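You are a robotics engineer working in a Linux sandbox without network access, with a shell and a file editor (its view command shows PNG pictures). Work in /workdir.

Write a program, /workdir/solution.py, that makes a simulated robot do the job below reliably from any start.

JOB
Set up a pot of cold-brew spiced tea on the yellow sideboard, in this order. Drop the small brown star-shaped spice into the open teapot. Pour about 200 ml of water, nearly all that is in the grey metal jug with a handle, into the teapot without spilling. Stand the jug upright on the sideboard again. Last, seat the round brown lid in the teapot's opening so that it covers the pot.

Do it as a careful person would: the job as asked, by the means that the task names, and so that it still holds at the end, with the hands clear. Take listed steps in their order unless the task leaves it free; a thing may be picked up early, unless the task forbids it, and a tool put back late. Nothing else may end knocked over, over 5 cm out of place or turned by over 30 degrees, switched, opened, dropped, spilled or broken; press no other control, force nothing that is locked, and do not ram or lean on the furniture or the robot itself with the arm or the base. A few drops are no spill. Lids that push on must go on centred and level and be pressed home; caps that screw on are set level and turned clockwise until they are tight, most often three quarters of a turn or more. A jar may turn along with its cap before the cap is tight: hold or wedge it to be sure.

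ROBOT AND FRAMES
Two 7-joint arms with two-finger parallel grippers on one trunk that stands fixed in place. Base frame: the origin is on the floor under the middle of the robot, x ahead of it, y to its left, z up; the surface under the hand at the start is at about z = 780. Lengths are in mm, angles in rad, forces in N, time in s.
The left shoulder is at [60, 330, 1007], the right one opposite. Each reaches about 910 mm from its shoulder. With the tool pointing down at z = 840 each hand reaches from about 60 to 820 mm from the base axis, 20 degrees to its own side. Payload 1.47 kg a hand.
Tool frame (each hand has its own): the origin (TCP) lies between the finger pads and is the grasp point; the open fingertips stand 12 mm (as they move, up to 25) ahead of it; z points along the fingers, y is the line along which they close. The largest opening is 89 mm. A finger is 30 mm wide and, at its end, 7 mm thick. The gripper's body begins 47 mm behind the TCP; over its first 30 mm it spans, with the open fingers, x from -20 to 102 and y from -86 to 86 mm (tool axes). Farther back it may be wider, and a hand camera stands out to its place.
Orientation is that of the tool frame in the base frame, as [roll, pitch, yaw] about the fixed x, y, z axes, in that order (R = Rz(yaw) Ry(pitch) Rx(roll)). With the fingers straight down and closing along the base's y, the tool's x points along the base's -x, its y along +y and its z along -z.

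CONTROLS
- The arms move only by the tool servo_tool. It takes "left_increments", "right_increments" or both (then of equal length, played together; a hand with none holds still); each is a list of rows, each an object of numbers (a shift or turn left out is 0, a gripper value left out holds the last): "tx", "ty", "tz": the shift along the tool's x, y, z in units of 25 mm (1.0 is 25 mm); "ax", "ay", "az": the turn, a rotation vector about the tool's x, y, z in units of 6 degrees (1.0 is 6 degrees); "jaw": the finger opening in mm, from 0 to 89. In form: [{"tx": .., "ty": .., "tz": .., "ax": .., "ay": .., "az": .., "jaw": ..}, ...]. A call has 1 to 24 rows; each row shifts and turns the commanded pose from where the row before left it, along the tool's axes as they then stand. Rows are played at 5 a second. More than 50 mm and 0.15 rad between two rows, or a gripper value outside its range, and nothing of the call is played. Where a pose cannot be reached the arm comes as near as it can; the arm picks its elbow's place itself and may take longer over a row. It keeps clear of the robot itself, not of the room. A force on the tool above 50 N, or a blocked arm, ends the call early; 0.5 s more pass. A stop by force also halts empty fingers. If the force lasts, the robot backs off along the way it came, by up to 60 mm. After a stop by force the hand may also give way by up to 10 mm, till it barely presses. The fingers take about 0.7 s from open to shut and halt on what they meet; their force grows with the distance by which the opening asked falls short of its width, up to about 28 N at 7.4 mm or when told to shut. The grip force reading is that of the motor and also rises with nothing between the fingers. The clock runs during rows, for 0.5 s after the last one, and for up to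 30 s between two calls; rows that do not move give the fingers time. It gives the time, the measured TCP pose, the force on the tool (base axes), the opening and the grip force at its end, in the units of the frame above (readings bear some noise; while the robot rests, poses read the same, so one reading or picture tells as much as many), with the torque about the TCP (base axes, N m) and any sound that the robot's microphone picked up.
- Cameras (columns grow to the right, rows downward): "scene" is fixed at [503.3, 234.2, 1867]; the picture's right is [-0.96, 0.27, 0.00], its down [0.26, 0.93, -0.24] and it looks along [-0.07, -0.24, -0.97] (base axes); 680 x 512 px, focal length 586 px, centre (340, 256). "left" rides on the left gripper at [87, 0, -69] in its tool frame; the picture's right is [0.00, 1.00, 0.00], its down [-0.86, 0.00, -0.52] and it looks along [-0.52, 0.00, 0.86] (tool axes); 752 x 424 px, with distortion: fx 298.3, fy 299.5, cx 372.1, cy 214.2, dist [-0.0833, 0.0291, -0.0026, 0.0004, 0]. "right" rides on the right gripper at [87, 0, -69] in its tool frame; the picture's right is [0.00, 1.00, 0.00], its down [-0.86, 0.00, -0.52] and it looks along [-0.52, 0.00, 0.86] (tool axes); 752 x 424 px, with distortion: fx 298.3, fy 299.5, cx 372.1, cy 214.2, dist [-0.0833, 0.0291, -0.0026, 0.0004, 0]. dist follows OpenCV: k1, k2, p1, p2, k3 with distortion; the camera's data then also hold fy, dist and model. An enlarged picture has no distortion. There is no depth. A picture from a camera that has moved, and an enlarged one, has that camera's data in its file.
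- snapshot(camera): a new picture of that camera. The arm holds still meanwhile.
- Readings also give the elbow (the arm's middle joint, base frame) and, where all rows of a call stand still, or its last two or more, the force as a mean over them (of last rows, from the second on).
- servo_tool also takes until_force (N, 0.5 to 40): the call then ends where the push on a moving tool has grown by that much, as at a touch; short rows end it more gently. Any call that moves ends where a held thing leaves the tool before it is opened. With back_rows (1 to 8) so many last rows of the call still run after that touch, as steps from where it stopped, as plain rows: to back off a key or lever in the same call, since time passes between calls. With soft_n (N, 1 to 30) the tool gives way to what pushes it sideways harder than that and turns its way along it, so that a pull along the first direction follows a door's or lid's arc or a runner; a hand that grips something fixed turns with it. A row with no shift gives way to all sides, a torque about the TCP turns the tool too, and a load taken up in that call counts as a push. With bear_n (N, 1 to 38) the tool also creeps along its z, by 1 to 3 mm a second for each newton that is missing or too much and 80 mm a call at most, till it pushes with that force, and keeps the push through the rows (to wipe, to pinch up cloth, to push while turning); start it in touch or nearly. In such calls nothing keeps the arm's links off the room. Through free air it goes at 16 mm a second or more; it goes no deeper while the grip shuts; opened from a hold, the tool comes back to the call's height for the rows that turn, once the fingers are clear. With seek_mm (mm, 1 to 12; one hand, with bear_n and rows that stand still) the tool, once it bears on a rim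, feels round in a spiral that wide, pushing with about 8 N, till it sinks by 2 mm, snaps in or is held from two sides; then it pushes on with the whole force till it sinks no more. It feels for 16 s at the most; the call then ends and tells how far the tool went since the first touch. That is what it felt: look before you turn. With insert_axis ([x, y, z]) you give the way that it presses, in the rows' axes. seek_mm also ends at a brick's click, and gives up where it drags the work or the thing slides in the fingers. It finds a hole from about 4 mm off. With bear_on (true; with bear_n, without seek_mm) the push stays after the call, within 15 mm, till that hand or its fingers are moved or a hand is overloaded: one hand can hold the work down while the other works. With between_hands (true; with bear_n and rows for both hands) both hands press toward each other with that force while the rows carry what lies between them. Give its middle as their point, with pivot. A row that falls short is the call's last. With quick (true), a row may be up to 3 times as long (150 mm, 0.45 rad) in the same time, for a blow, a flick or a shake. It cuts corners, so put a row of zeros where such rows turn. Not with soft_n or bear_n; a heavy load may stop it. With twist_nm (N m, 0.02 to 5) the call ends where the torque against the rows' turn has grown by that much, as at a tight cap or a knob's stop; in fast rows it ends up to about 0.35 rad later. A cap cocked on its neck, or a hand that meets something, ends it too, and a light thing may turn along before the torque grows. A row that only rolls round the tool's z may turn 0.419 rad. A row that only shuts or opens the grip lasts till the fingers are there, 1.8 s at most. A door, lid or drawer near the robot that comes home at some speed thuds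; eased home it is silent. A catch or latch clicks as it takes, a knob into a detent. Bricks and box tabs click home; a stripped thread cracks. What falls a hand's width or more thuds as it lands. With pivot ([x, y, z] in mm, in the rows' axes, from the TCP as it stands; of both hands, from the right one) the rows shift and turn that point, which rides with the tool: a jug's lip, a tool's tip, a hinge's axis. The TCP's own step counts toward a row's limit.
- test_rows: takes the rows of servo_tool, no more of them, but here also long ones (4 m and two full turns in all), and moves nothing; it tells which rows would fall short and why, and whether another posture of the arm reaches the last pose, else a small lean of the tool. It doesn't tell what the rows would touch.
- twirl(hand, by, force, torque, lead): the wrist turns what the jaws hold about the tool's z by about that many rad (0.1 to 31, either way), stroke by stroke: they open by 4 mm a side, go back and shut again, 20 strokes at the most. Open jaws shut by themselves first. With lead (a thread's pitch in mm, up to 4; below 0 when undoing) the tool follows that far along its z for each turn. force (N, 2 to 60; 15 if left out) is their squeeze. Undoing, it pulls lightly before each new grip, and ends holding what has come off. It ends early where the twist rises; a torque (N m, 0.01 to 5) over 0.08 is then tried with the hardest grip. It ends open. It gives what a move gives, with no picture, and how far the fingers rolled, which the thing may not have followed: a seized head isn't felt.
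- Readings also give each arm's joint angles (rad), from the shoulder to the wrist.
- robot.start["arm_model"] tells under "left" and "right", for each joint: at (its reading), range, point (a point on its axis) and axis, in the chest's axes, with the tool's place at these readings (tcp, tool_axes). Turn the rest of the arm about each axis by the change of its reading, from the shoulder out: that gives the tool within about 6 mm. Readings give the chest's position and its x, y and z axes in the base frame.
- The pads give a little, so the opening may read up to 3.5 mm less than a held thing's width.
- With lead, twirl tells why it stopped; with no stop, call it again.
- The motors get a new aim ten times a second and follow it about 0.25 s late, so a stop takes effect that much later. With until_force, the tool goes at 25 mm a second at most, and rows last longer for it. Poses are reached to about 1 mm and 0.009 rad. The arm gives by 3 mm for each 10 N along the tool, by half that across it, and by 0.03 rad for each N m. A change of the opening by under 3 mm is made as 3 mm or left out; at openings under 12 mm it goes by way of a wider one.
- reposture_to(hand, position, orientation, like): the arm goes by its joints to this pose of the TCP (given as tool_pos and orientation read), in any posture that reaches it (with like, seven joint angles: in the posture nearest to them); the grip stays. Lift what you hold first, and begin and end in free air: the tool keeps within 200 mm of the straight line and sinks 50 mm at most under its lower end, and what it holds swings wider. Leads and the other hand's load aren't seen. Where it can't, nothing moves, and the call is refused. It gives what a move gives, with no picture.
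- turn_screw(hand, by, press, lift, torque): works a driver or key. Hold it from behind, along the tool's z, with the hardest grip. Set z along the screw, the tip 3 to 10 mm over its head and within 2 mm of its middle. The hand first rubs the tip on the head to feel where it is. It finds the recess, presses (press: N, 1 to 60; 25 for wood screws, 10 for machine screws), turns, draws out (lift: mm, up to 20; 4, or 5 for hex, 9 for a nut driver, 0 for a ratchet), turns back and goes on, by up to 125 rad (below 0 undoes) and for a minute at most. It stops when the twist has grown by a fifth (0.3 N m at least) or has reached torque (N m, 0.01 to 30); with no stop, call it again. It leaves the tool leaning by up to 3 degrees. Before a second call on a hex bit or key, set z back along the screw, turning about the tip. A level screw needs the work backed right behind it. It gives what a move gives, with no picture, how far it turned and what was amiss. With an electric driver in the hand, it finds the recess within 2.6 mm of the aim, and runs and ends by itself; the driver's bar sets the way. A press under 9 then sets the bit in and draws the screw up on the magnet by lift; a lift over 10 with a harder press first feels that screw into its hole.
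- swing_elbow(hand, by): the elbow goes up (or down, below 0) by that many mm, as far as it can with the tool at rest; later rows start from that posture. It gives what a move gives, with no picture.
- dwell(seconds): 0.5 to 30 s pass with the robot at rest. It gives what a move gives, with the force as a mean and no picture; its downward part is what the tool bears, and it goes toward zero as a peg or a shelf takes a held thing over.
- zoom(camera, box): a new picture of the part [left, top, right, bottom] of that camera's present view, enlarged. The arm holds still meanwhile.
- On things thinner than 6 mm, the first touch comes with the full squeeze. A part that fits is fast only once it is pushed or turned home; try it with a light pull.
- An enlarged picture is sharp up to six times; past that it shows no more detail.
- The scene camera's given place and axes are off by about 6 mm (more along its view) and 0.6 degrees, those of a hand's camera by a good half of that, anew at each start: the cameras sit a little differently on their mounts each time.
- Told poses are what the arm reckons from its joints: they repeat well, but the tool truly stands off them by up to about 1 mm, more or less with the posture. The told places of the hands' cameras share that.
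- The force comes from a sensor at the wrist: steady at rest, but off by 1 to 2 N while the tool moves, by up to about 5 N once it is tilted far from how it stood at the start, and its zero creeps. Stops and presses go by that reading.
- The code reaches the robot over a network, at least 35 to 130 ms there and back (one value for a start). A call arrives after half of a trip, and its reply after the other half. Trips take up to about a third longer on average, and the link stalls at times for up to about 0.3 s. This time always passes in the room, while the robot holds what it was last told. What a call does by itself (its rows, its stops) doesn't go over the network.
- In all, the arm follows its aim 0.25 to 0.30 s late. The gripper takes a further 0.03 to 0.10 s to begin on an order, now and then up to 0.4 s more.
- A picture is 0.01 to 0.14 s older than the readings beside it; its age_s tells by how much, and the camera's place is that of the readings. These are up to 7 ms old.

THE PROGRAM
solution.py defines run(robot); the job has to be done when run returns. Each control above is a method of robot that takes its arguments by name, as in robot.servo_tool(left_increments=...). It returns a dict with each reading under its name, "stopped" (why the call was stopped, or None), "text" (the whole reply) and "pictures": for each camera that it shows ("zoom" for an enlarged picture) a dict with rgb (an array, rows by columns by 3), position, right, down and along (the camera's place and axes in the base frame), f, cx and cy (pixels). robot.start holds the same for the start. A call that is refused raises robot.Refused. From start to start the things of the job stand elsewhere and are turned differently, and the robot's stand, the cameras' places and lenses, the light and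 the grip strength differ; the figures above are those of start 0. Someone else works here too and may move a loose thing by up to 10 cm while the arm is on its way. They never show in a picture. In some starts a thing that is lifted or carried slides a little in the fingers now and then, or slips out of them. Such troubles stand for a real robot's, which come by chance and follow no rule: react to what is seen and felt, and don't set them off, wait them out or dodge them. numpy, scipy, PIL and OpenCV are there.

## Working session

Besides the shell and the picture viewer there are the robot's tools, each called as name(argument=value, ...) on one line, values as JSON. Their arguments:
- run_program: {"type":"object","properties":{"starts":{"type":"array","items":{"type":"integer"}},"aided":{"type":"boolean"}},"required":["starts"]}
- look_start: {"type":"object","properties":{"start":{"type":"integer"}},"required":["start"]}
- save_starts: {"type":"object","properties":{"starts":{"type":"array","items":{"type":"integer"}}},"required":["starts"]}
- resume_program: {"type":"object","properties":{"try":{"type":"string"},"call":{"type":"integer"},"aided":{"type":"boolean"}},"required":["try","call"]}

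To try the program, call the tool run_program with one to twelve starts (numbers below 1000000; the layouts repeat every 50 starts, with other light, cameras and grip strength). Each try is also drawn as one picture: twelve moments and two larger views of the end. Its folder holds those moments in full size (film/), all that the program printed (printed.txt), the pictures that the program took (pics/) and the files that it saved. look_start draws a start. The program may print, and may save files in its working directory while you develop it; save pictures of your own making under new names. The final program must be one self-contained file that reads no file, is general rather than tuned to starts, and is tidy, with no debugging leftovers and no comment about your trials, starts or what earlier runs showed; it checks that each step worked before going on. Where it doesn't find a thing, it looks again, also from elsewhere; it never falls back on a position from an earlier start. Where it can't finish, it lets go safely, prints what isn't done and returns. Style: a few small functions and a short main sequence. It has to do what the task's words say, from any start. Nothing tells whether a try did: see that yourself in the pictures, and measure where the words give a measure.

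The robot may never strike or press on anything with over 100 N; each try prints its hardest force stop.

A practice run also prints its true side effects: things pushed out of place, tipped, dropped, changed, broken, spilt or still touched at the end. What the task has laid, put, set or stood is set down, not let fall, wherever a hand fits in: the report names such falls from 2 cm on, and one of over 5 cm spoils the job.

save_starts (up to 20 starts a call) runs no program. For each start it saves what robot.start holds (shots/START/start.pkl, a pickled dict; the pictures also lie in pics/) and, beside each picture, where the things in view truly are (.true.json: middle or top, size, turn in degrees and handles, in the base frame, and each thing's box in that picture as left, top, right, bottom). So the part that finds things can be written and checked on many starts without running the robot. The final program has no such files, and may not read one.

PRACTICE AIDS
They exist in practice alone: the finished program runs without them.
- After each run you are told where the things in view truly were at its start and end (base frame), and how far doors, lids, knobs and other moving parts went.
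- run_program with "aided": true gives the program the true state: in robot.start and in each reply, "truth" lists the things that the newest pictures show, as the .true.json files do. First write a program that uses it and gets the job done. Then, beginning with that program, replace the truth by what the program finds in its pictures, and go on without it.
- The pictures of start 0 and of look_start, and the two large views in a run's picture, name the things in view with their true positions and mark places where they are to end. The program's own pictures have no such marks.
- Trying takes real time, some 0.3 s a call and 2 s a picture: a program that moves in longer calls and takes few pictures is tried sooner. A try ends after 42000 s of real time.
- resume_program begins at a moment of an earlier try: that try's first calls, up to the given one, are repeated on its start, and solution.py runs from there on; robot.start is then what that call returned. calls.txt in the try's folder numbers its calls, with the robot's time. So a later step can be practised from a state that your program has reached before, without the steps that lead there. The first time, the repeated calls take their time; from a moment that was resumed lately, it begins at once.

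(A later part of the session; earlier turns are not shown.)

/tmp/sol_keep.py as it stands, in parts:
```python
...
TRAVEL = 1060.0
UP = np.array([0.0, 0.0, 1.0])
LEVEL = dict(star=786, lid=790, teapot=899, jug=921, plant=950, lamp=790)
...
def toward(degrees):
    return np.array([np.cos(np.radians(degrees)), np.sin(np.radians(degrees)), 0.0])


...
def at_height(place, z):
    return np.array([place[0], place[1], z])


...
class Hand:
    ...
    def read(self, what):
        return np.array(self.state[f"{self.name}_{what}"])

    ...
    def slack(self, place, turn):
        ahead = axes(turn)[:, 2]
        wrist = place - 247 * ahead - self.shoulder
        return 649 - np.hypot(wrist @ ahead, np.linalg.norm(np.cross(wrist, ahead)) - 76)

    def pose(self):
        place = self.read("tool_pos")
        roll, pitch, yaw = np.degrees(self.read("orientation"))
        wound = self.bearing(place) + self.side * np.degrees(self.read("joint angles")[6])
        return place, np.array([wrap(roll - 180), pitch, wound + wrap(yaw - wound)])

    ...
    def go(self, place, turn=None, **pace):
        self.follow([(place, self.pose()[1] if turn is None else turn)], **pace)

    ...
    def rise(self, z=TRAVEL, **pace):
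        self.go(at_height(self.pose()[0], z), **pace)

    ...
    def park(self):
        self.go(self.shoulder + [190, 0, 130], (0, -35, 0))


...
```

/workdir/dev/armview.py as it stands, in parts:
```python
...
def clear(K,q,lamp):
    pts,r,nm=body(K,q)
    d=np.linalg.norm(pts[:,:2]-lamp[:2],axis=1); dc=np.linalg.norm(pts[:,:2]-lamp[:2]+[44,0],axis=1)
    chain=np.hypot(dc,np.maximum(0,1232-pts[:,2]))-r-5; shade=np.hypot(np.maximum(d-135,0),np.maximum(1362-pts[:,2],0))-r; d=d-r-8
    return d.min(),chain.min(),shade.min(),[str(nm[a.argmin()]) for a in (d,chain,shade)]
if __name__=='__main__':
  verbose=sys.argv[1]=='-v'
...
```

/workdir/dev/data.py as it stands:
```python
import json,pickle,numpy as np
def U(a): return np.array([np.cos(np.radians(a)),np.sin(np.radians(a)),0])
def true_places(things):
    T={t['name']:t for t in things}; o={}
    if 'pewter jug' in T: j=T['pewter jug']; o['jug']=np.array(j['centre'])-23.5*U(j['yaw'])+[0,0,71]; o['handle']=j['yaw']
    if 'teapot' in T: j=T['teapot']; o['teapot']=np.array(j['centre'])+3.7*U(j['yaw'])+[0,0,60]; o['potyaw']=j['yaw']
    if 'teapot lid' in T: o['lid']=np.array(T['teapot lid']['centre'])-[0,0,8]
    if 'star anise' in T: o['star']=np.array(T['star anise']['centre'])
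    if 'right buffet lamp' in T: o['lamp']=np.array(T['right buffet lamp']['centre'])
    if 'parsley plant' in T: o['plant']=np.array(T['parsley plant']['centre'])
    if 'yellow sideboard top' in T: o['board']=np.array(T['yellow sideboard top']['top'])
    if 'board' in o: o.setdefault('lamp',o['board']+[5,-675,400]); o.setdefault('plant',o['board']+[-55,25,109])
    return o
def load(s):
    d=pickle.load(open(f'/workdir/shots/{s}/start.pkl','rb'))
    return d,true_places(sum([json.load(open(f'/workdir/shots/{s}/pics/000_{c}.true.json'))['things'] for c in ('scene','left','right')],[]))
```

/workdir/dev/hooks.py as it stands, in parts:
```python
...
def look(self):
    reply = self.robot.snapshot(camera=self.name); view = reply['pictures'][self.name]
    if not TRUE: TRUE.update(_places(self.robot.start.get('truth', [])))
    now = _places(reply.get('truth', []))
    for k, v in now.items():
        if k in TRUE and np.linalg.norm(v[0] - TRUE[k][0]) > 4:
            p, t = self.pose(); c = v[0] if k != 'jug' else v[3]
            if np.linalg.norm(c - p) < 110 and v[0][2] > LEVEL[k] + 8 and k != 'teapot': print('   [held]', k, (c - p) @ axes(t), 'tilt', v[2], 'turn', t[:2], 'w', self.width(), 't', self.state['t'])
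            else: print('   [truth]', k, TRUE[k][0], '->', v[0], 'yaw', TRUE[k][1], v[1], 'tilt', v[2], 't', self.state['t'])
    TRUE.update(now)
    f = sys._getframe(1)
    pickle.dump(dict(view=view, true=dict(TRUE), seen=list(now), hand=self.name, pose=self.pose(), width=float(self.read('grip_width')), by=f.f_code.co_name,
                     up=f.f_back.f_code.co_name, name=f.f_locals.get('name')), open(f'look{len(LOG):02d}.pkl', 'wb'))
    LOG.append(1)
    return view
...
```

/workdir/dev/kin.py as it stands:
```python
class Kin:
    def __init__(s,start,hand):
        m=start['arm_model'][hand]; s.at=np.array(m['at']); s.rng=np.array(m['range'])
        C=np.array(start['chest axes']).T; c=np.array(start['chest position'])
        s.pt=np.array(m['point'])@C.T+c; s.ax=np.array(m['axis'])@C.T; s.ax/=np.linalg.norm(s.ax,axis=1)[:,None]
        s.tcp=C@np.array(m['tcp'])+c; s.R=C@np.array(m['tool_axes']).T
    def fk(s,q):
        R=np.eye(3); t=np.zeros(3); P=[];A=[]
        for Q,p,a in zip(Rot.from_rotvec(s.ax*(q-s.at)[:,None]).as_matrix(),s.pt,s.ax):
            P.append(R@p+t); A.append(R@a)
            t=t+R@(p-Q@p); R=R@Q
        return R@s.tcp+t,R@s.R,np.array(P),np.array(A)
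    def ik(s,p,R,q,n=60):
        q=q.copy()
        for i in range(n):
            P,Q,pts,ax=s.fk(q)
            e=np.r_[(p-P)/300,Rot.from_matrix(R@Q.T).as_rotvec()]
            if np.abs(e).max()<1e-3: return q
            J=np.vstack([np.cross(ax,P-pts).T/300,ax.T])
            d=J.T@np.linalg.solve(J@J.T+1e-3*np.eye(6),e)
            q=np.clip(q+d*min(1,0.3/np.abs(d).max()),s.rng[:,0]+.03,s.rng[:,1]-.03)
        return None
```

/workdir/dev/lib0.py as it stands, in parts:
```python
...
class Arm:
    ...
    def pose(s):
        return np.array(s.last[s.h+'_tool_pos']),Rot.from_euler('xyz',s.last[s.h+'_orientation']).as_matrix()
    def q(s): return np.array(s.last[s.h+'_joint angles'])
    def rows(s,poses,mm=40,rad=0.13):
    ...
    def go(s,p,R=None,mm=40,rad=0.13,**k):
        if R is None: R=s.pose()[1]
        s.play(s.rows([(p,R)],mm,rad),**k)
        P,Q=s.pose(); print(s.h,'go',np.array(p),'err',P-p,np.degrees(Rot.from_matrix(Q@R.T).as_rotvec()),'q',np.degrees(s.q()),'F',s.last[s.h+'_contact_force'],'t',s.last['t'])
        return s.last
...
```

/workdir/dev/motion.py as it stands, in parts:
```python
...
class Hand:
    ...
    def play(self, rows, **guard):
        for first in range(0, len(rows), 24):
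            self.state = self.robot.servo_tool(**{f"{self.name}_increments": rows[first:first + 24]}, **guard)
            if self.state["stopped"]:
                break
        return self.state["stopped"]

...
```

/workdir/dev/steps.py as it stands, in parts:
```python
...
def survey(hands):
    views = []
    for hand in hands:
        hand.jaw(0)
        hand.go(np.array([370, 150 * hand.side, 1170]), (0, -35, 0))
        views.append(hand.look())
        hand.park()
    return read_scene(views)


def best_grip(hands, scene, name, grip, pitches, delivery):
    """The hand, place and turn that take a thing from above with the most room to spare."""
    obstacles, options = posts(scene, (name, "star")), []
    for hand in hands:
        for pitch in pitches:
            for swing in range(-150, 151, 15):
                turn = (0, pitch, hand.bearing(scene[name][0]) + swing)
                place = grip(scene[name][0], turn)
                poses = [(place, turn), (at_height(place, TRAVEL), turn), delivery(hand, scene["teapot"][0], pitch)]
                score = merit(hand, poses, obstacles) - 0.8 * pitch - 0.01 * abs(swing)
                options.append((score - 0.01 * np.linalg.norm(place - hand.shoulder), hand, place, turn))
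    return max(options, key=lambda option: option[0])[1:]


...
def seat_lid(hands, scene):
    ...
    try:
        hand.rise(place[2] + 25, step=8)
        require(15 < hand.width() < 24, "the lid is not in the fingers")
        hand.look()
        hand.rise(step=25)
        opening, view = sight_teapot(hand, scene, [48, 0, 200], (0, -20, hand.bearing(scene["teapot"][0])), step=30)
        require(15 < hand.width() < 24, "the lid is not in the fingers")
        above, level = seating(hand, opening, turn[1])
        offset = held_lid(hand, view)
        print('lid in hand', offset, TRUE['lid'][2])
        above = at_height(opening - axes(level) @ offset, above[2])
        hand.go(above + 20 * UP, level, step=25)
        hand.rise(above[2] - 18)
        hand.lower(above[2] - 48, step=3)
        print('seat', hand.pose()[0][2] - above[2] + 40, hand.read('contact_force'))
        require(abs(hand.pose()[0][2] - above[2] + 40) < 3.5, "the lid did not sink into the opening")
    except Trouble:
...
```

```bash
cd /workdir && cat > dev/replay.py <<'E'
import sys,pickle,numpy as np
sys.path.insert(0,'/workdir/dev')
from armview import *
def axes(turn): return Rot.from_euler("xyz", np.add(turn, [180, 0, 0]), degrees=True).as_matrix()
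d=pickle.load(open(sys.argv[1]+'/arm.pkl','rb')); K=Kin(d['model'],'right')
log=[e for e in d['log'] if e['hand']=='right']
for a,b in zip(log,log[1:]):
    if np.abs(a['q']-b['q']).max()<0.1: continue
    q=a['q'].copy()
    for s in np.linspace(0,1,30)[1:]:
        p=a['pose'][0]*(1-s)+b['pose'][0]*s; R=axes(a['pose'][1]*(1-s)+b['pose'][1]*s)
        q2=K.ik(p,R,q)
        if q2 is not None: q=q2
    print(b['t'],np.degrees(a['q']),'->',np.degrees(b['q']),'model',np.degrees(q),'diff',np.degrees(b['q']-q))
E
python dev/replay.py runs/028_start65
```

```text
13.5 [  4. -78.  -5. 147.   5.  82. -17.] -> [ -6. -87.   1. 151.   4.  81.  -5.] model [ -6. -87.   1. 151.   4.  81.  -5.] diff [ 0.  0.  0. -0. -0. -0. -0.]
23.3 [ -6. -86.   1. 151.   4.  81.  -5.] -> [-10. -55.  30. 132.  17.  64.  14.] model [-11. -55.  30. 132.  17.  64.  13.] diff [ 1.  0. -0. -0. -1. -0.  1.]
25.5 [-10. -55.  30. 132.  17.  64.  14.] -> [ -5. -87.   1. 151.   3.  81.  -4.] model [ -5. -87.   1. 151.   3.  81.  -4.] diff [ 0.  0. -0. -0. -0. -0.  0.]
29.5 [ -5. -87.   1. 151.   3.  81.  -4.] -> [  9. -11.  38. 109.   6.  87.  -5.] model [  9. -11.  39. 109.   6.  87.  -6.] diff [ 1.  0. -1. -0. -0. -0.  0.]
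30.8 [  9. -11.  38. 109.   6.  87.  -5.] -> [ 10.  -7.  39. 124.   5.  70.  -5.] model [ 10.  -7.  40. 124.   5.  71.  -5.] diff [ 0.  0. -0.  0. -0. -0.  0.]
32.2 [ 10.  -7.  39. 124.   5.  70.  -5.] -> [ 11.   0.  41. 131.  -0.  56.   0.] model [ 10.   0.  41. 131.  -0.  56.   0.] diff [ 0. -0. -0. -0. -0.  0.  0.]
36.3 [ 11.  -0.  41. 132.   0.  56.   0.] -> [ 12.   8.  39. 135.  -7.  47.   6.] model [ 12.   8.  40. 135.  -7.  47.   6.] diff [ 0. -0. -0.  0.  0.  0. -0.]
47.9 [ 13.  10.  39. 135.  -9.  45.   8.] -> [ 11. -11.  36. 109.   6.  87.  -5.] model [ 10. -11.  37. 110.   6.  87.  -5.] diff [ 1.  0. -1. -0. -0.  0.  0.]
50.2 [ 11. -11.  36. 109.   6.  87.  -5.] -> [  1.  -8.  24. 114.   5.  54.  -4.] model [ -0.  -8.  25. 114.   5.  54.  -4.] diff [ 1.  0. -1. -0. -0. -0.  0.]
52.2 [  1.  -8.  24. 114.   5.  54.  -4.] -> [  2.   8.  25. 115.  -6.  38.   4.] model [  2.   8.  25. 115.  -6.  38.   4.] diff [ 0. -0. -0.  0.  0. -0. -0.]
55.1 [  2.   8.  25. 115.  -6.  38.   4.] -> [  3.  12.  23. 119.  -9.  31.   6.] model [  3.  12.  24. 119.  -9.  31.   6.] diff [ 0. -0. -0.  0.  0. -0. -0.]
57.3 [  3.  12.  23. 119.  -9.  31.   6.] -> [  2.   8.  25. 115.  -6.  38.   4.] model [  2.   8.  25. 115.  -6.  38.   4.] diff [ 0. -0. -0.  0.  0. -0. -0.]
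58.8 [  2.   8.  25. 115.  -6.  38.   4.] -> [  2.  -9.  23. 125.   7.  32.  -5.] model [  2.  -9.  23. 125.   7.  32.  -5.] diff [-0. -0.  0. -0. -0.  0.  0.]
61.6 [  2.  -9.  23. 125.   7.  32.  -5.] -> [ -5. -86.   1. 151.   4.  81.  -4.] model [ -4. -86.   0. 151.   3.  81.  -3.] diff [-1.  0.  0. -0.  1.  0. -1.]
70.6 [ -5. -86.   1. 150.   4.  81.  -4.] -> [-10. -55.  30. 133.  17.  64.  13.] model [-10. -55.  30. 133.  17.  64.  13.] diff [-0. -0.  0.  0.  0.  0. -0.]
73.5 [-10. -55.  30. 133.  17.  64.  13.] -> [ -5. -86.   1. 151.   4.  81.  -4.] model [ -5. -86.   1. 151.   4.  81.  -4.] diff [ 0.  0.  0. -0. -0. -0. -0.]
80.7 [ -5. -86.   1. 151.   4.  81.  -4.] -> [  66.  -34.  -23.  127.   -7.   87. -114.] model [  67.  -34.  -23.  127.   -8.   87. -114.] diff [-1.  0.  1.  0.  1. -0. -1.]
82.4 [  66.  -34.  -23.  127.   -7.   87. -114.] -> [  74.  -30.  -24.  127.  -12.   81. -141.] model [  75.  -31.  -25.  127.  -12.   81. -140.] diff [-1.  0.  1.  0.  0. -0. -0.]
85.1 [  74.  -30.  -25.  129.  -12.   79. -141.] -> [  74.  -29.  -28.  141.  -14.   66. -140.] model [  74.  -28.  -27.  141.  -14.   66. -141.] diff [ 1. -0. -1. -0. -0.  0.  0.]
89.7 [  74.  -29.  -28.  140.  -14.   66. -140.] -> [  74.  -23.  -31.  149.  -15.   52. -141.] model [  75.  -23.  -32.  148.  -15.   52. -141.] diff [-0.  0.  1.  0.  0. -0. -0.]
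96.9 [  74.  -25.  -30.  147.  -14.   56. -141.] -> [  75.  -30.  -25.  127.  -12.   81. -140.] model [  74.  -30.  -25.  127.  -12.   81. -141.] diff [ 1. -0. -0. -0. -0.  0.  0.]
102.4 [  75.  -30.  -25.  127.  -12.   81. -140.] -> [ 59.   6. -23.  97.   2.  78. -45.] model [ 62.   6. -26.  97.   2.  79. -45.] diff [-3. -0.  3.  0. -0. -0.  0.]
108.2 [ 59.   6. -23.  97.   2.  78. -45.] -> [ 56.   6. -28. 113. -66.  30.  -1.] model [ 58.   6. -30. 113. -66.  30.  -2.] diff [-2. -0.  2. -0. -0.  0.  0.]
109.6 [ 56.   6. -28. 113. -66.  30.  -1.] -> [ 62.   9. -36. 114. -76.  28.   9.] model [ 56.   8. -29. 113. -77.  29.   9.] diff [ 6.  0. -7.  0.  1. -1. -0.]
118.0 [ 62.   9. -36. 114. -76.  28.   9.] -> [  72.   17.  -33.  128. -122.   62.   64.] model [  73.   17.  -34.  128. -122.   62.   64.] diff [-1. -0.  1.  0.  0.  0. -0.]
122.5 [  72.   17.  -33.  128. -122.   62.   64.] -> [ 60.   8. -34. 114. -78.  29.  10.] model [ 62.   8. -35. 114. -77.  28.  10.] diff [-1. -0.  2.  0. -0.  0.  0.]
130.3 [ 60.   8. -34. 114. -78.  29.  10.] -> [ 57.   1. -23. 102.   0.  78. -46.] model [ 63.   0. -28. 102.   0.  78. -46.] diff [-6.  0.  6. -0. -0.  0.  0.]
136.1 [ 57.   1. -23. 101.   1.  78. -46.] -> [  76.  -30.  -26.  127.  -13.   82. -140.] model [  71.  -29.  -22.  127.  -11.   81. -142.] diff [ 5. -1. -3. -0. -2.  0.  2.]
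137.8 [  76.  -30.  -26.  127.  -13.   82. -140.] -> [  74.  -28.  -29.  142.  -14.   63. -140.] model [  75.  -28.  -29.  142.  -15.   63. -140.] diff [-1.  0.  1.  0.  0. -0. -0.]
141.8 [  74.  -28.  -29.  142.  -14.   63. -140.] -> [  76.  -23.  -32.  148.  -15.   53. -140.] model [  75.  -23.  -31.  148.  -15.   53. -141.] diff [ 1. -0. -1. -0. -1.  0.  1.]
145.4 [  76.  -23.  -32.  148.  -15.   53. -140.] -> [  75.  -30.  -25.  127.  -12.   81. -140.] model [  76.  -31.  -26.  127.  -13.   81. -139.] diff [-1.  0.  1.  0.  0. -0. -1.]
151.1 [  75.  -30.  -25.  127.  -12.   81. -140.] -> [ 11. -77.  -7. 148.   5.  82. -25.] model [ 11. -77.  -7. 148.   5.  82. -25.] diff [-1.  0.  0. -0.  0.  0. -0.]
152.8 [ 11. -77.  -7. 148.   5.  82. -25.] -> [ -6. -87.   1. 151.   4.  81.  -5.] model [ -6. -87.   1. 151.   4.  81.  -5.] diff [ 0.  0. -0. -0. -0.  0.  0.]
161.8 [ -6. -87.   1. 151.   4.  81.  -5.] -> [-10. -55.  30. 132.  17.  64.  14.] model [-10. -55.  30. 132.  17.  64.  13.] diff [ 1.  0. -0.  0. -1. -0.  1.]
164.7 [-10. -55.  30. 132.  17.  64.  14.] -> [ -5. -86.   1. 151.   3.  81.  -4.] model [ -5. -86.   1. 151.   3.  81.  -4.] diff [-0.  0.  0. -0.  0.  0. -0.]
169.6 [ -5. -86.   1. 151.   3.  80.  -4.] -> [ 13.  32.  64.  75. -28.  89.  47.] model [ 13.  33.  65.  75. -29.  89.  47.] diff [ 0. -0. -1.  0.  1. -0. -0.]
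171.5 [ 13.  32.  64.  75. -28.  89.  47.] -> [  9.  34.  64.  88. -31.  77.  49.] model [  9.  34.  63.  88. -30.  77.  49.] diff [-0.  0.  0. -0. -0.  0.  0.]
173.1 [  9.  34.  64.  88. -31.  77.  49.] -> [ 10.  38.  60.  96. -36.  67.  53.] model [ 10.  38.  60.  96. -36.  67.  53.] diff [-0.  0.  0.  0. -0.  0.  0.]
177.7 [ 10.  39.  60.  96. -36.  68.  52.] -> [ 13.  43.  55.  99. -40.  60.  55.] model [ 12.  44.  56.  99. -41.  60.  55.] diff [ 1. -1. -1.  0.  1. -0. -0.]
183.3 [ 11.  42.  57.  98. -39.  63.  54.] -> [ 14.  32.  63.  75. -28.  89.  47.] model [ 13.  33.  64.  75. -29.  89.  47.] diff [ 1. -1. -1. -0.  1. -0. -0.]
186.3 [ 14.  32.  63.  75. -28.  89.  47.] -> [-81.  38. 123. 121. -41.  65.  30.] model [-26. -25.  44. 123.  23.  57. -17.] diff [-55.  63.  80.  -2. -64.   9.  48.]
188.4 [-81.  38. 123. 121. -41.  65.  30.] -> [-20.  38.  67.  81. -35.  83.  21.] model [-21.  40.  70.  81. -37.  84.  22.] diff [ 1. -1. -2.  0.  2. -1. -1.]
195.4 [-21.  39.  66.  85. -35.  80.  21.] -> [-77.  26. 113. 119. -33.  55.  24.] model [-76.  27. 113. 119. -34.  56.  24.] diff [-1. -1.  0.  0.  1. -0. -1.]
199.1 [-77.  26. 113. 119. -33.  55.  24.] -> [-123.   89.  174.  147.  -35.   98.   43.] model [-123.   88.  172.  148.  -35.   96.   43.] diff [-0.  2.  1. -1.  0.  2. -0.]
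```

```bash
cd /workdir && cat > dev/mock.py <<'E'
"""offline kinematic run of the steps: clearances of the right arm to the lamp"""
import sys,pickle,numpy as np
sys.path.insert(0,'/workdir/dev')
import data
from armview import Kin,clear,body
from scipy.spatial.transform import Rotation as Rot
def build(files=('motion','steps'),patch=''):
    G={}
    exec(''.join(open(f'/workdir/dev/{f}.py').read() for f in files)+'\n'+patch,G)
    G['print']=lambda *a,**k:None; G['require']=lambda *a:None
    return G
class Mock:
    class Refused(Exception): pass
    def __init__(s,start,scene):
        s.start=dict(start); s.K={h:Kin(start,h) for h in ('left','right')}; s.q={h:np.array(start[h+'_joint angles']) for h in s.K}
        s.scene=scene; s.log=[]; s.short=[]; s.w={h:88 for h in s.K}; s.start.update(s.reply())
    def reply(s):
        o={'stopped':None,'t':0}
        for h,K in s.K.items():
            p,R,P,A=K.fk(s.q[h]); o.update({h+'_tool_pos':p,h+'_orientation':Rot.from_matrix(R).as_euler('xyz'),h+'_joint angles':s.q[h],h+'_grip_width':s.w[h],h+'_contact_force':[0,0,0],h+'_gripper_force':0,h+'_mean force':[0,0,0],h+'_elbow':P[3]})
        return o
    def note(s,h):
        f=sys._getframe(2); ch=[]
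        while f and len(ch)<8: ch.append(f.f_code.co_name); f=f.f_back
        ch=[c for c in ch if c not in ('play','follow','go','servo_tool','run','<module>','simulate')]
        s.log.append((h,s.q[h].copy(),ch[:3]))
    def servo_tool(s,**k):
        h='left' if 'left_increments' in k else 'right'; K=s.K[h]; p,R=K.fk(s.q[h])[:2]
        for r in k[h+'_increments']:
            if 'jaw' in r: s.w[h]=max(r['jaw'],11)+2; continue
            t=R@(np.array([r['tx'],r['ty'],r['tz']])*25); v=np.radians(np.array([r['ax'],r['ay'],r['az']])*6)
            for a in (0.5,1):
                q=K.ik(p+a*t,R@Rot.from_rotvec(a*v).as_matrix(),s.q[h])
                if q is None: s.note(h); s.short.append((h,p+a*t,s.log[-1][2],np.degrees(s.q[h])))
                else: s.q[h]=q
            p,R=p+t,R@Rot.from_rotvec(v).as_matrix(); s.note(h)
        return s.reply()
    def swing_elbow(s,hand,by):
        K=s.K[hand]; p,R=K.fk(s.q[hand])[:2]
        for _ in range(60):
            q=s.q[hand]; P0,_,pts,ax=K.fk(q); n=np.linalg.svd(np.vstack([np.cross(ax,P0-pts).T/300,ax.T]))[2][-1]
            c=[K.ik(p,R,q+d*n) for d in (0.05,-0.05)]; c=[x for x in c if x is not None]
            b=max(c,key=lambda x:K.fk(x)[2][3][2])
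            if K.fk(b)[2][3][2]<=pts[3][2]+0.05: break
            s.q[hand]=b; s.note(hand)
        return s.reply()
    def dwell(s,**k): return s.reply()
    def snapshot(s,camera): return {'pictures':{camera:None}}
def scene_of(t,LEVEL):
    ang=dict(jug=t['handle'],teapot=t['potyaw'])
    return {k:(np.array([t[k][0],t[k][1],LEVEL[k]],float),ang.get(k,0)) for k in LEVEL}
def simulate(G,start,scene):
    R=Mock(start,scene); G['read_scene']=lambda *a:dict(scene); G['locate']=lambda v,n,*a:scene[n][0]
    G['held_lid']=lambda h,v:np.array([0,0,40.]); G['TRUE']={'lid':[0,0,0]}; chosen=[]
    bg=G.setdefault('_bg',G['best_grip'])
    def best(*a):
        r=bg(*a); chosen.append((r[0].name[0],int(r[2][1]))); return r
    G['best_grip']=best
    G['run'](R)
    worst=min(((min(c[:3]),c,q,ch) for h,q,ch in R.log if h=='right' for c in [clear(R.K[h],q,scene['lamp'][0])]),key=lambda e:e[0])
    return R,worst,chosen
if __name__=='__main__':
    G=build(patch=open(sys.argv[1]).read() if len(sys.argv)>1 else '')
    for s in range(30):
        d,t=data.load(s); R,w,ch=simulate(G,d,scene_of(t,G['LEVEL']))
        print(s,ch,'%.0f'%w[0],np.array(w[1][:3]),w[1][3][int(np.argmin(w[1][:3]))],R.K['right'].fk(w[2])[0],np.degrees(w[2][:3]),w[3],'SHORT' if R.short else '',*R.short[:1])
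E
time python dev/mock.py
```

```text
0 [('r', 8), ('l', 0)] 26 [153. 123.  26.] wrist [ 328. -188. 1186.] [ 19. -30.  -2.] ['park', 'withdraw'] Traceback (most recent call last):
  File "/workdir/dev/mock.py", line 65, in <module>
    d,t=data.load(s); R,w,ch=simulate(G,d,scene_of(t,G['LEVEL']))
                             ~~~~~~~~^^^^^^^^^^^^^^^^^^^^^^^^^^^^
  File "/workdir/dev/mock.py", line 59, in simulate
    G['run'](R)
    ~~~~~~~~^^^
  File "<string>", line 359, in run
  File "<string>", line 345, in withdraw
  File "<string>", line 108, in park
  File "<string>", line 84, in go
  File "<string>", line 81, in follow
Trouble: the right hand fell short

real	0m1.614s
user	0m1.582s
sys	0m0.092s
```

```bash
cd /workdir && python - <<'E'
s=open('dev/mock.py').read()
s=s.replace("    G['run'](R)\n","    try: G['run'](R)\n    except G['Trouble']: pass\n")
s=s.replace("'SHORT' if R.short else '',*R.short[:1])","'SHORT' if R.short else '',*R.short[:1],flush=True)")
open('dev/mock.py','w').write(s)
E
time python dev/mock.py
```

```text
0 [('r', 8), ('l', 0)] 26 [153. 123.  26.] wrist [ 328. -188. 1186.] [ 19. -30.  -2.] ['park', 'withdraw'] 
1 [('l', 0)] 43 [170. 134.  43.] wrist [ 334. -181. 1178.] [ 35. -27. -11.] ['park', 'withdraw'] SHORT ('right', array([ 250., -330., 1137.]), ['park', 'withdraw'], array([-105.,   86.,  172.,  145.,  -41.,  106.,   58.]))
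2 [('r', 0), ('l', 0)] 23 [150. 119.  23.] wrist [ 325. -196. 1150.] [ 34. -35. -12.] ['park', 'withdraw'] 
3 [('r', 8), ('l', 8)] 1 [128.  95.   1.] wrist [ 333. -177. 1182.] [ 20. -28.  -1.] ['park', 'withdraw'] 
4 [('l', 0), ('l', 8)] 50 [128. 148.  50.] wrist [ 409. -227. 1070.] [ -9. -28.  20.] ['close_in', 'pour_water'] 
5 [('r', 24), ('l', 16)] 14 [120. 106.  14.] fore [ 439. -138. 1060.] [-27.   8.  49.] ['close_in', 'drop_spice'] 
6 [('l', 0), ('r', 0)] 45 [172. 141.  45.] wrist [ 314. -225. 1156.] [ 37. -40. -17.] ['park', 'withdraw'] 
7 [('r', 0)] 4 [131.  97.   4.] wrist [ 331. -174. 1155.] [ 20. -31.  -1.] ['park', 'withdraw'] SHORT ('right', array([ 250., -330., 1137.]), ['park', 'withdraw'], array([-123.,   87.,  173.,  148.,  -35.,   94.,   44.]))
8 [('r', 0), ('l', 0)] 18 [145. 111.  18.] wrist [ 320. -216. 1189.] [ 40. -35. -17.] ['park', 'withdraw'] 
9 [('r', 24), ('l', 0)] 7 [78. 82.  7.] wrist [ 442. -201. 1074.] [ 56. -23. -32.] ['close_in', 'pour_water'] 
10 [('l', 0), ('l', 8)] 7 [134. 108.   7.] wrist [ 313. -226. 1155.] [ 39. -41. -18.] ['park', 'withdraw'] 
11 [('r', 0), ('l', 0)] 7 [79. 83.  7.] wrist [ 401. -241. 1074.] [  2. -29.   7.] ['close_in', 'pour_water'] 
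12 [('r', 0), ('l', 0)] 25 [ 99. 124.  25.] wrist [ 499. -241. 1070.] [  0. -10.  10.] ['close_in', 'pour_water'] 
13 [('l', 0), ('l', 0)] 42 [141. 139.  42.] fore [ 570. -195. 1060.] [-26.  14.  48.] ['put_back', 'pour_water'] 
14 [('l', 0), ('l', 0)] 1 [80. 89.  1.] wrist [ 439. -165. 1083.] [ -8. -23.  24.] ['close_in', 'pour_water'] 
15 [('r', 8), ('r', 0)] -26 [101.  71. -26.] wrist [ 317. -223. 1147.] [ 40. -39. -18.] ['park', 'withdraw'] 
16 [('l', 0), ('l', 0)] 32 [ 75. 117.  32.] wrist [ 506. -190. 1060.] [-41.  -4.  57.] ['put_back', 'pour_water'] 
17 [('l', 24), ('l', 0)] 5 [132. 105.   5.] wrist [ 312. -230. 1134.] [ 38. -43. -18.] ['park', 'withdraw'] 
18 [('l', 24), ('l', 0)] 2 [129.  96.   2.] wrist [ 334. -173. 1175.] [ 21. -28.  -1.] ['park', 'withdraw'] 
19 [('r', 0), ('l', 0)] 26 [153. 123.  26.] wrist [ 328. -188. 1181.] [ 21. -30.  -3.] ['park', 'withdraw'] 
20 [('r', 0), ('l', 0)] 11 [ 83. 108.  11.] wrist [ 461. -254. 1079.] [ 17. -21.  -6.] ['close_in', 'pour_water'] 
21 [('r', 0)] -45 [ 77.  64. -45.] wrist [ 389. -155. 1176.] [ 16. -16.   3.] ['park', 'withdraw'] SHORT ('right', array([ 250., -330., 1137.]), ['park', 'withdraw'], array([-106.,   87.,  172.,  146.,  -40.,  105.,   56.]))
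22 [('l', 0), ('l', 0)] 17 [ 89. 107.  17.] wrist [ 433. -209. 1070.] [-11. -22.  23.] ['close_in', 'pour_water'] 
23 [('r', 0), ('l', 0)] 76 [ 76. 179. 294.] knee [621. 121. 993.] [-24.  87.  81.] ['tip', 'pour_water'] 
24 [('l', 16), ('l', 16)] 70 [193. 161.  70.] wrist [ 301. -167. 1094.] [ 23. -42.  -1.] ['park', 'withdraw'] 
25 [('l', 0), ('l', 0)] 11 [138. 111.  11.] wrist [ 313. -222. 1187.] [ 28. -38. -11.] ['park', 'withdraw'] 
26 [('l', 24), ('l', 0)] 46 [173. 143.  46.] wrist [ 316. -221. 1154.] [ 39. -40. -18.] ['park', 'withdraw'] SHORT ('left', array([ 250.,  330., 1137.]), ['park', 'withdraw'], array([-125.,   87.,  172.,  148.,  -34.,   94.,   42.]))
27 [('l', 0), ('l', 0)] 0 [127.  94.   0.] wrist [ 333. -178. 1192.] [ 21. -27.  -2.] ['park', 'withdraw'] 
28 [('r', 0)] 11 [56. 86. 11.] wrist [ 462. -166. 1070.] [-86.  24. 123.] ['park', 'withdraw'] SHORT ('right', array([ 250., -330., 1137.]), ['park', 'withdraw'], array([-106.,   86.,  171.,  145.,  -42.,  105.,   57.]))
29 [('l', 24), ('l', 0)] -38 [ 89.  66. -38.] wrist [ 357. -196. 1142.] [ 13. -31.  -1.] ['park', 'withdraw'] 
real	0m16.738s
user	0m16.665s
sys	0m0.114s
```

```bash
cd /workdir && python - <<'E'
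import sys; sys.path.insert(0,'/workdir/dev')
from armview import *
import data
for s in range(30):
    d,t=data.load(s); K=Kin(d,'right'); q=np.array(d['right_joint angles']); c=clear(K,q,t['lamp'])
    print(s,np.array(d['right_tool_pos']),np.degrees(q),np.array(c[:3]),c[3][2],'| left',np.array(d['left_tool_pos']),np.degrees(d['left_joint angles']))
E
```

```text
0 [ 381.  -91. 1220.] [  33.   -8.    3.   83.    0.  105. -144.] [224. 208. 121.] wrist | left [ 357.  162. 1232.] [  65.  -20.  -25.   90.   -9.  108. -141.]
1 [ 376. -108. 1198.] [  47.  -12.  -10.   91.   -2.  101. -143.] [209. 180. 102.] wrist | left [ 342.  191. 1191.] [  68.  -31.  -26.  104.  -13.  104. -138.]
2 [ 377. -105. 1159.] [  50.  -15.  -12.  100.   -3.   94. -142.] [215. 197. 110.] wrist | left [ 332.  208. 1204.] [  66.  -32.  -25.  103.  -13.  107. -139.]
3 [ 381.  -87. 1208.] [  32.   -8.    4.   86.    1.  103. -144.] [185. 165.  84.] wrist | left [ 322.  223. 1187.] [  62.  -36.  -23.  109.  -14.  105. -140.]
4 [ 375. -114. 1221.] [  46.  -11.   -9.   86.   -2.  105. -144.] [251. 236. 145.] jaws | left [ 338.  197. 1230.] [  56.  -25.  -19.   95.   -9.  109. -144.]
5 [ 373. -120. 1195.] [  51.  -15.  -13.   94.   -3.  100. -143.] [205. 185. 103.] wrist | left [ 343.  189. 1181.] [  68.  -31.  -26.  106.  -14.  102. -138.]
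6 [ 366. -141. 1171.] [  60.  -21.  -21.  103.   -7.   97. -141.] [232. 214. 127.] wrist | left [ 369.  131. 1157.] [  57.  -20.  -18.  105.   -6.   95. -141.]
7 [ 386.  -68. 1168.] [  34.   -8.    4.   93.    1.   96. -142.] [199. 182.  96.] wrist | left [ 337.  199. 1192.] [  75.  -34.  -29.  105.  -17.  106. -134.]
8 [ 368. -136. 1225.] [  59.  -16.  -20.   88.   -6.  106. -142.] [194. 172.  92.] wrist | left [ 348.  178. 1138.] [  61.  -31.  -23.  114.  -12.   94. -139.]
9 [ 374. -116. 1197.] [  54.  -14.  -16.   93.   -4.  101. -142.] [205. 175.  96.] flange | left [ 362.  150. 1174.] [  58.  -22.  -19.  103.   -7.   98. -141.]
10 [ 364. -143. 1170.] [  63.  -22.  -23.  103.   -8.   97. -140.] [207. 195.  93.] fore | left [ 348.  181. 1187.] [  68.  -29.  -26.  104.  -13.  103. -138.]
11 [ 382.  -88. 1229.] [  33.   -6.    4.   80.    0.  106. -143.] [226. 210. 120.] jaws | left [ 334.  204. 1226.] [  55.  -27.  -18.   97.   -9.  109. -144.]
12 [ 361. -153. 1160.] [  61.  -24.  -22.  107.   -9.   96. -140.] [258. 233. 153.] wrist | left [ 345.  186. 1211.] [  55.  -25.  -18.   99.   -8.  105. -144.]
13 [ 368. -134. 1161.] [  60.  -21.  -21.  104.   -7.   96. -140.] [266. 243. 162.] wrist | left [ 343.  189. 1167.] [  50.  -29.  -16.  110.   -8.   98. -144.]
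14 [ 320.  -28. 1150.] [  44.  -14.    5.  101.    1.   92. -132.] [271. 249. 158.] fore | left [ 370.  278. 1134.] [  80.  -48.  -39.  115.  -29.  104. -136.]
15 [ 363. -149. 1154.] [  61.  -24.  -22.  107.   -9.   95. -140.] [158. 144.  52.] wrist | left [ 368.  133. 1165.] [  66.  -21.  -25.  103.   -9.   96. -138.]
16 [ 374. -114. 1209.] [  54.  -13.  -16.   90.   -4.  103. -142.] [239. 214. 135.] wrist | left [ 322.  223. 1176.] [  70.  -40.  -26.  111.  -17.  105. -135.]
17 [ 361. -151. 1132.] [  62.  -26.  -23.  112.  -10.   92. -139.] [201. 190.  88.] fore | left [ 355.  166. 1198.] [  75.  -27.  -30.   99.  -14.  104. -136.]
18 [ 383.  -81. 1196.] [  34.   -8.    3.   88.    1.  100. -143.] [189. 170.  86.] wrist | left [ 317.  231. 1220.] [  69.  -36.  -25.  101.  -15.  112. -138.]
19 [ 382.  -90. 1212.] [  35.   -8.    1.   85.    0.  103. -143.] [225. 209. 121.] wrist | left [ 344.  186. 1184.] [  68.  -31.  -26.  105.  -13.  103. -138.]
20 [ 371. -124. 1182.] [  61.  -18.  -21.   98.   -6.   99. -140.] [243. 227. 136.] fore | left [ 354.  166. 1172.] [  68.  -27.  -27.  105.  -12.   99. -138.]
21 [ 458.  -68. 1195.] [  24.    6.   10.   72.   -1.  102. -146.] [156. 135.  29.] fore | left [ 319.  227. 1202.] [  46.  -33.  -14.  106.   -8.  106. -148.]
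22 [ 319.  -32. 1140.] [  43.  -14.    5.  104.    1.   91. -132.] [307. 285. 188.] fore | left [ 308.  243. 1203.] [  58.  -38.  -20.  107.  -13.  109. -142.]
23 [ 371. -126. 1220.] [  56.  -14.  -18.   88.   -4.  105. -142.] [271. 248. 163.] jaws | left [ 345.  184. 1194.] [  68.  -29.  -26.  103.  -13.  104. -138.]
24 [ 318.  -40. 1170.] [  43.  -14.    5.   98.    1.   96. -133.] [301. 281. 185.] fore | left [ 326.  216. 1169.] [  61.  -36.  -22.  112.  -13.  102. -140.]
25 [ 372. -122. 1234.] [  49.  -11.  -12.   84.   -3.  107. -144.] [224. 216. 113.] fore | left [ 348.  180. 1168.] [  69.  -30.  -27.  108.  -13.  100. -137.]
26 [ 368. -133. 1168.] [  62.  -20.  -22.  102.   -8.   97. -140.] [237. 220. 131.] fore | left [ 352.  172. 1128.] [  57.  -29.  -20.  116.  -10.   92. -141.]
27 [ 382.  -88. 1224.] [  33.   -7.    3.   81.    0.  105. -143.] [184. 164.  83.] wrist | left [ 322.  222. 1203.] [  71.  -37.  -26.  104.  -16.  109. -136.]
28 [ 319.  -32. 1159.] [  43.  -14.    5.   99.    1.   94. -132.] [268. 245. 156.] fore | left [ 319.  227. 1184.] [  65.  -38.  -24.  110.  -15.  106. -138.]
29 [ 457.  -73. 1148.] [  28.    1.    6.   86.   -0.   93. -147.] [198. 177.  71.] fore | left [ 416.  203. 1138.] [  82.  -29.  -45.  106.  -20.   95. -141.]
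```

```bash
cd /workdir && cat > dev/mockmany.py <<'E'
import sys; sys.path.insert(0,'/workdir/dev')
from mock import *
def layouts(n,seed=0):
    rng=np.random.default_rng(seed); base=[data.load(s) for s in range(30)]
    for i in range(n):
        d,t=base[i%30]; t={k:np.array(v,float) if np.ndim(v) else v for k,v in t.items()}
        if i>=30:
            while True:
                u={k:np.array(v,float) if np.ndim(v) else v for k,v in t.items()}
                for k in ('jug','teapot','star','lid'): u[k][:2]+=rng.uniform(-50,50,2)
                u['handle']=rng.choice([0,180,-90,-90,90])+rng.normal()*12; u['potyaw']=rng.uniform(-180,180)
                D=lambda a,b:np.linalg.norm((u[a]-u[b])[:2]); xs=t['board'][0]
                if D('jug','lamp')>194 and D('jug','teapot')>150 and D('lid','teapot')>130 and D('star','teapot')>130 and D('star','jug')>105 and D('lid','jug')>125 and D('star','lid')>85 and D('lid','plant')>130 and D('star','plant')>115 and D('teapot','plant')>200 and D('star','lamp')>200 and u['teapot'][0]<min(670,xs+135) and u['teapot'][1]<125 and min(u[k][0] for k in ('jug','star','lid'))>xs-222: break
            t=u; d=base[rng.integers(30)][0] if False else d
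        yield i,d,t
def evaluate(G,n=90,show=20):
    cl=[];flips=0;short=0; split=[]
    for i,d,t in layouts(n):
        R,w,ch=simulate(G,d,scene_of(t,G['LEVEL'])); m=max(abs(np.degrees(q[2])) for h,q,c in R.log); cl.append(w[0]); flips+=m>100; short+=bool(R.short); split.append(m)
        if w[0]<show or m>100 or R.short:
            print(i,ch,'%.0f'%w[0],np.array(w[1][:3]),w[1][3][int(np.argmin(w[1][:3]))],R.K['right'].fk(w[2])[0],np.degrees(w[2][:3]),w[3],'q3max %.0f'%m,max(R.log,key=lambda e:abs(e[1][2]))[::2] if m>100 else '','SHORT' if R.short else '',*R.short[:1],flush=True)
    print('clear pct',np.percentile(cl,[0,5,10,25,50]),'flips',flips,'short',short,'q3',np.percentile(split,[50,90,100]))
if __name__=='__main__':
    evaluate(build(patch=open(sys.argv[1]).read() if len(sys.argv)>1 and sys.argv[1]!='-' else ''),int(sys.argv[2]) if len(sys.argv)>2 else 90)
E
cat > /tmp/pA.py <<'E'
def _park(self):
    self.go(self.shoulder + 215 * toward(-38 * self.side) + 85 * UP, (0, -25, -38 * self.side))
Hand.park = _park
def withdraw(hands):
    for hand in hands:
        place, turn = hand.pose()
        if place[2] < 1000:
            hand.rise(min(TRAVEL, place[2] + hand.slack(place, turn) + 60) if hand.slack(at_height(place, TRAVEL), turn) < 5 else TRAVEL)
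        hand.park()
E
time python dev/mockmany.py /tmp/pA.py
```

```text
5 [('r', 24), ('l', 16)] 16 [123. 110.  16.] fore [ 439. -138. 1060.] [-15.   6.  35.] ['close_in', 'drop_spice', 'evaluate'] q3max 99  
6 [('l', 0), ('r', 0)] 46 [134. 112.  46.] fore [ 593. -138.  999.] [-23.  27.  55.] ['seat_lid', 'evaluate'] q3max 105 ('right', ['lower', 'seat_lid', 'evaluate']) 
7 [('r', 0), ('l', 0)] 18 [ 97. 101.  18.] wrist [ 435. -172. 1060.] [ -5. -16.  24.] ['close_in', 'pour_water', 'evaluate'] q3max 81  
9 [('r', 24), ('l', 0)] 18 [96. 98. 18.] wrist [ 484. -172. 1060.] [ 54.  -6. -31.] ['rise', 'pour_water', 'evaluate'] q3max 49  
11 [('r', 0), ('l', 0)] 18 [ 97. 101.  18.] wrist [ 435. -222. 1060.] [  1. -18.  12.] ['close_in', 'pour_water', 'evaluate'] q3max 69  
21 [('r', 0), ('l', 0)] -12 [115.  94. -12.] wrist [ 339. -136. 1141.] [ 16. -28.   7.] ['_park', 'withdraw', 'evaluate'] q3max 165 ('right', ['_park', 'survey', 'evaluate']) 
26 [('l', 24), ('l', 0)] 101 [228. 204. 101.] wrist [ 302. -164. 1132.] [ 46. -37. -14.] ['_park', 'withdraw', 'evaluate'] q3max 129 ('left', ['lower', 'drop_spice', 'evaluate']) 
30 [('r', 8), ('l', 0)] 77 [204. 178.  77.] wrist [ 309. -142. 1159.] [ 22. -31.   3.] ['_park', 'withdraw', 'evaluate'] q3max 167 ('right', ['_park', 'survey', 'evaluate']) 
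32 [('r', 16), ('l', 0)] 16 [100.  63.  16.] fore [ 425. -193. 1060.] [-64.  61. 124.] ['close_in', 'pour_water', 'evaluate'] q3max 166 ('right', ['_park', 'survey', 'evaluate']) 
34 [('l', 0), ('l', 0)] 58 [150. 160.  58.] wrist [ 441. -209. 1060.] [  6. -16.  10.] ['close_in', 'pour_water', 'evaluate'] q3max 166 ('left', ['_park', 'withdraw', 'evaluate']) 
37 [('l', 0), ('l', 0)] 19 [77. 86. 19.] wrist [ 383. -212. 1060.] [ -4. -28.  19.] ['close_in', 'pour_water', 'evaluate'] q3max 37  
41 [('r', 0), ('l', 0)] 32 [139. 128.  32.] wrist [ 435. -181. 1064.] [  4. -17.  14.] ['close_in', 'pour_water', 'evaluate'] q3max 104 ('right', ['lower', 'drop_spice', 'evaluate']) 
42 [('r', 0), ('l', 0)] 77 [154. 179.  77.] wrist [ 493. -186. 1060.] [ 31.  -5. -12.] ['rise', 'pour_water', 'evaluate'] q3max 32  SHORT ('right', array([ 540.,  124., 1054.]), ['sight_teapot', 'pour_water', 'evaluate'], array([ 42.,  48.,   2.,  31.,  -2., 100., -39.]))
46 [('l', 8), ('l', 8)] 31 [100. 125.  31.] wrist [ 509. -190. 1060.] [ 2. -2. 15.] ['close_in', 'pour_water', 'evaluate'] q3max 166 ('left', ['_park', 'withdraw', 'evaluate']) 
51 [('r', 0), ('l', 0)] -12 [115.  94. -12.] wrist [ 339. -136. 1141.] [ 16. -28.   7.] ['_park', 'withdraw', 'evaluate'] q3max 89  
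63 [('r', 0), ('l', 0)] 17 [125. 106.  17.] fore [ 529. -105. 1060.] [-4. 10. 32.] ['close_in', 'pour_water', 'evaluate'] q3max 77  
64 [('r', 0), ('l', 8)] 29 [ 97. 123.  29.] wrist [ 439. -249. 1060.] [ 13. -18.  -1.] ['close_in', 'pour_water', 'evaluate'] q3max 165 ('left', ['_park', 'withdraw', 'evaluate']) 
75 [('r', 0), ('r', 0)] 20 [104.  86.  20.] fore [ 583. -122.  999.] [-6. 20. 34.] ['seat_lid', 'evaluate'] q3max 48  
81 [('r', 8), ('l', 0)] -12 [115.  94. -12.] wrist [ 339. -136. 1141.] [ 16. -28.   7.] ['_park', 'withdraw', 'evaluate'] q3max 81  
85 [('l', 0), ('l', 0)] 72 [199. 177.  72.] wrist [ 291. -165. 1153.] [ 33. -39.  -5.] ['_park', 'withdraw', 'evaluate'] q3max 44  SHORT ('left', array([233., 249., 839.]), ['lower', 'seat_lid', 'evaluate'], array([ 23., -57.,   3., 179.,   3.,  58., -17.]))
87 [('l', 16), ('l', 0)] 44 [171. 143.  44.] wrist [ 316. -135. 1167.] [ 24. -27.   3.] ['_park', 'withdraw', 'evaluate'] q3max 105 ('right', ['sight_teapot', 'pour_water', 'evaluate']) 
88 [('r', 0), ('l', 0)] 1 [94. 80.  1.] fore [ 555. -139. 1060.] [ 2. 11. 22.] ['close_in', 'pour_water', 'evaluate'] q3max 56  
clear pct [-12.  16.  18.  26.  44.] flips 10 short 2 q3 [ 49. 104. 167.]
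real	0m46.607s
user	0m46.487s
sys	0m0.130s
```

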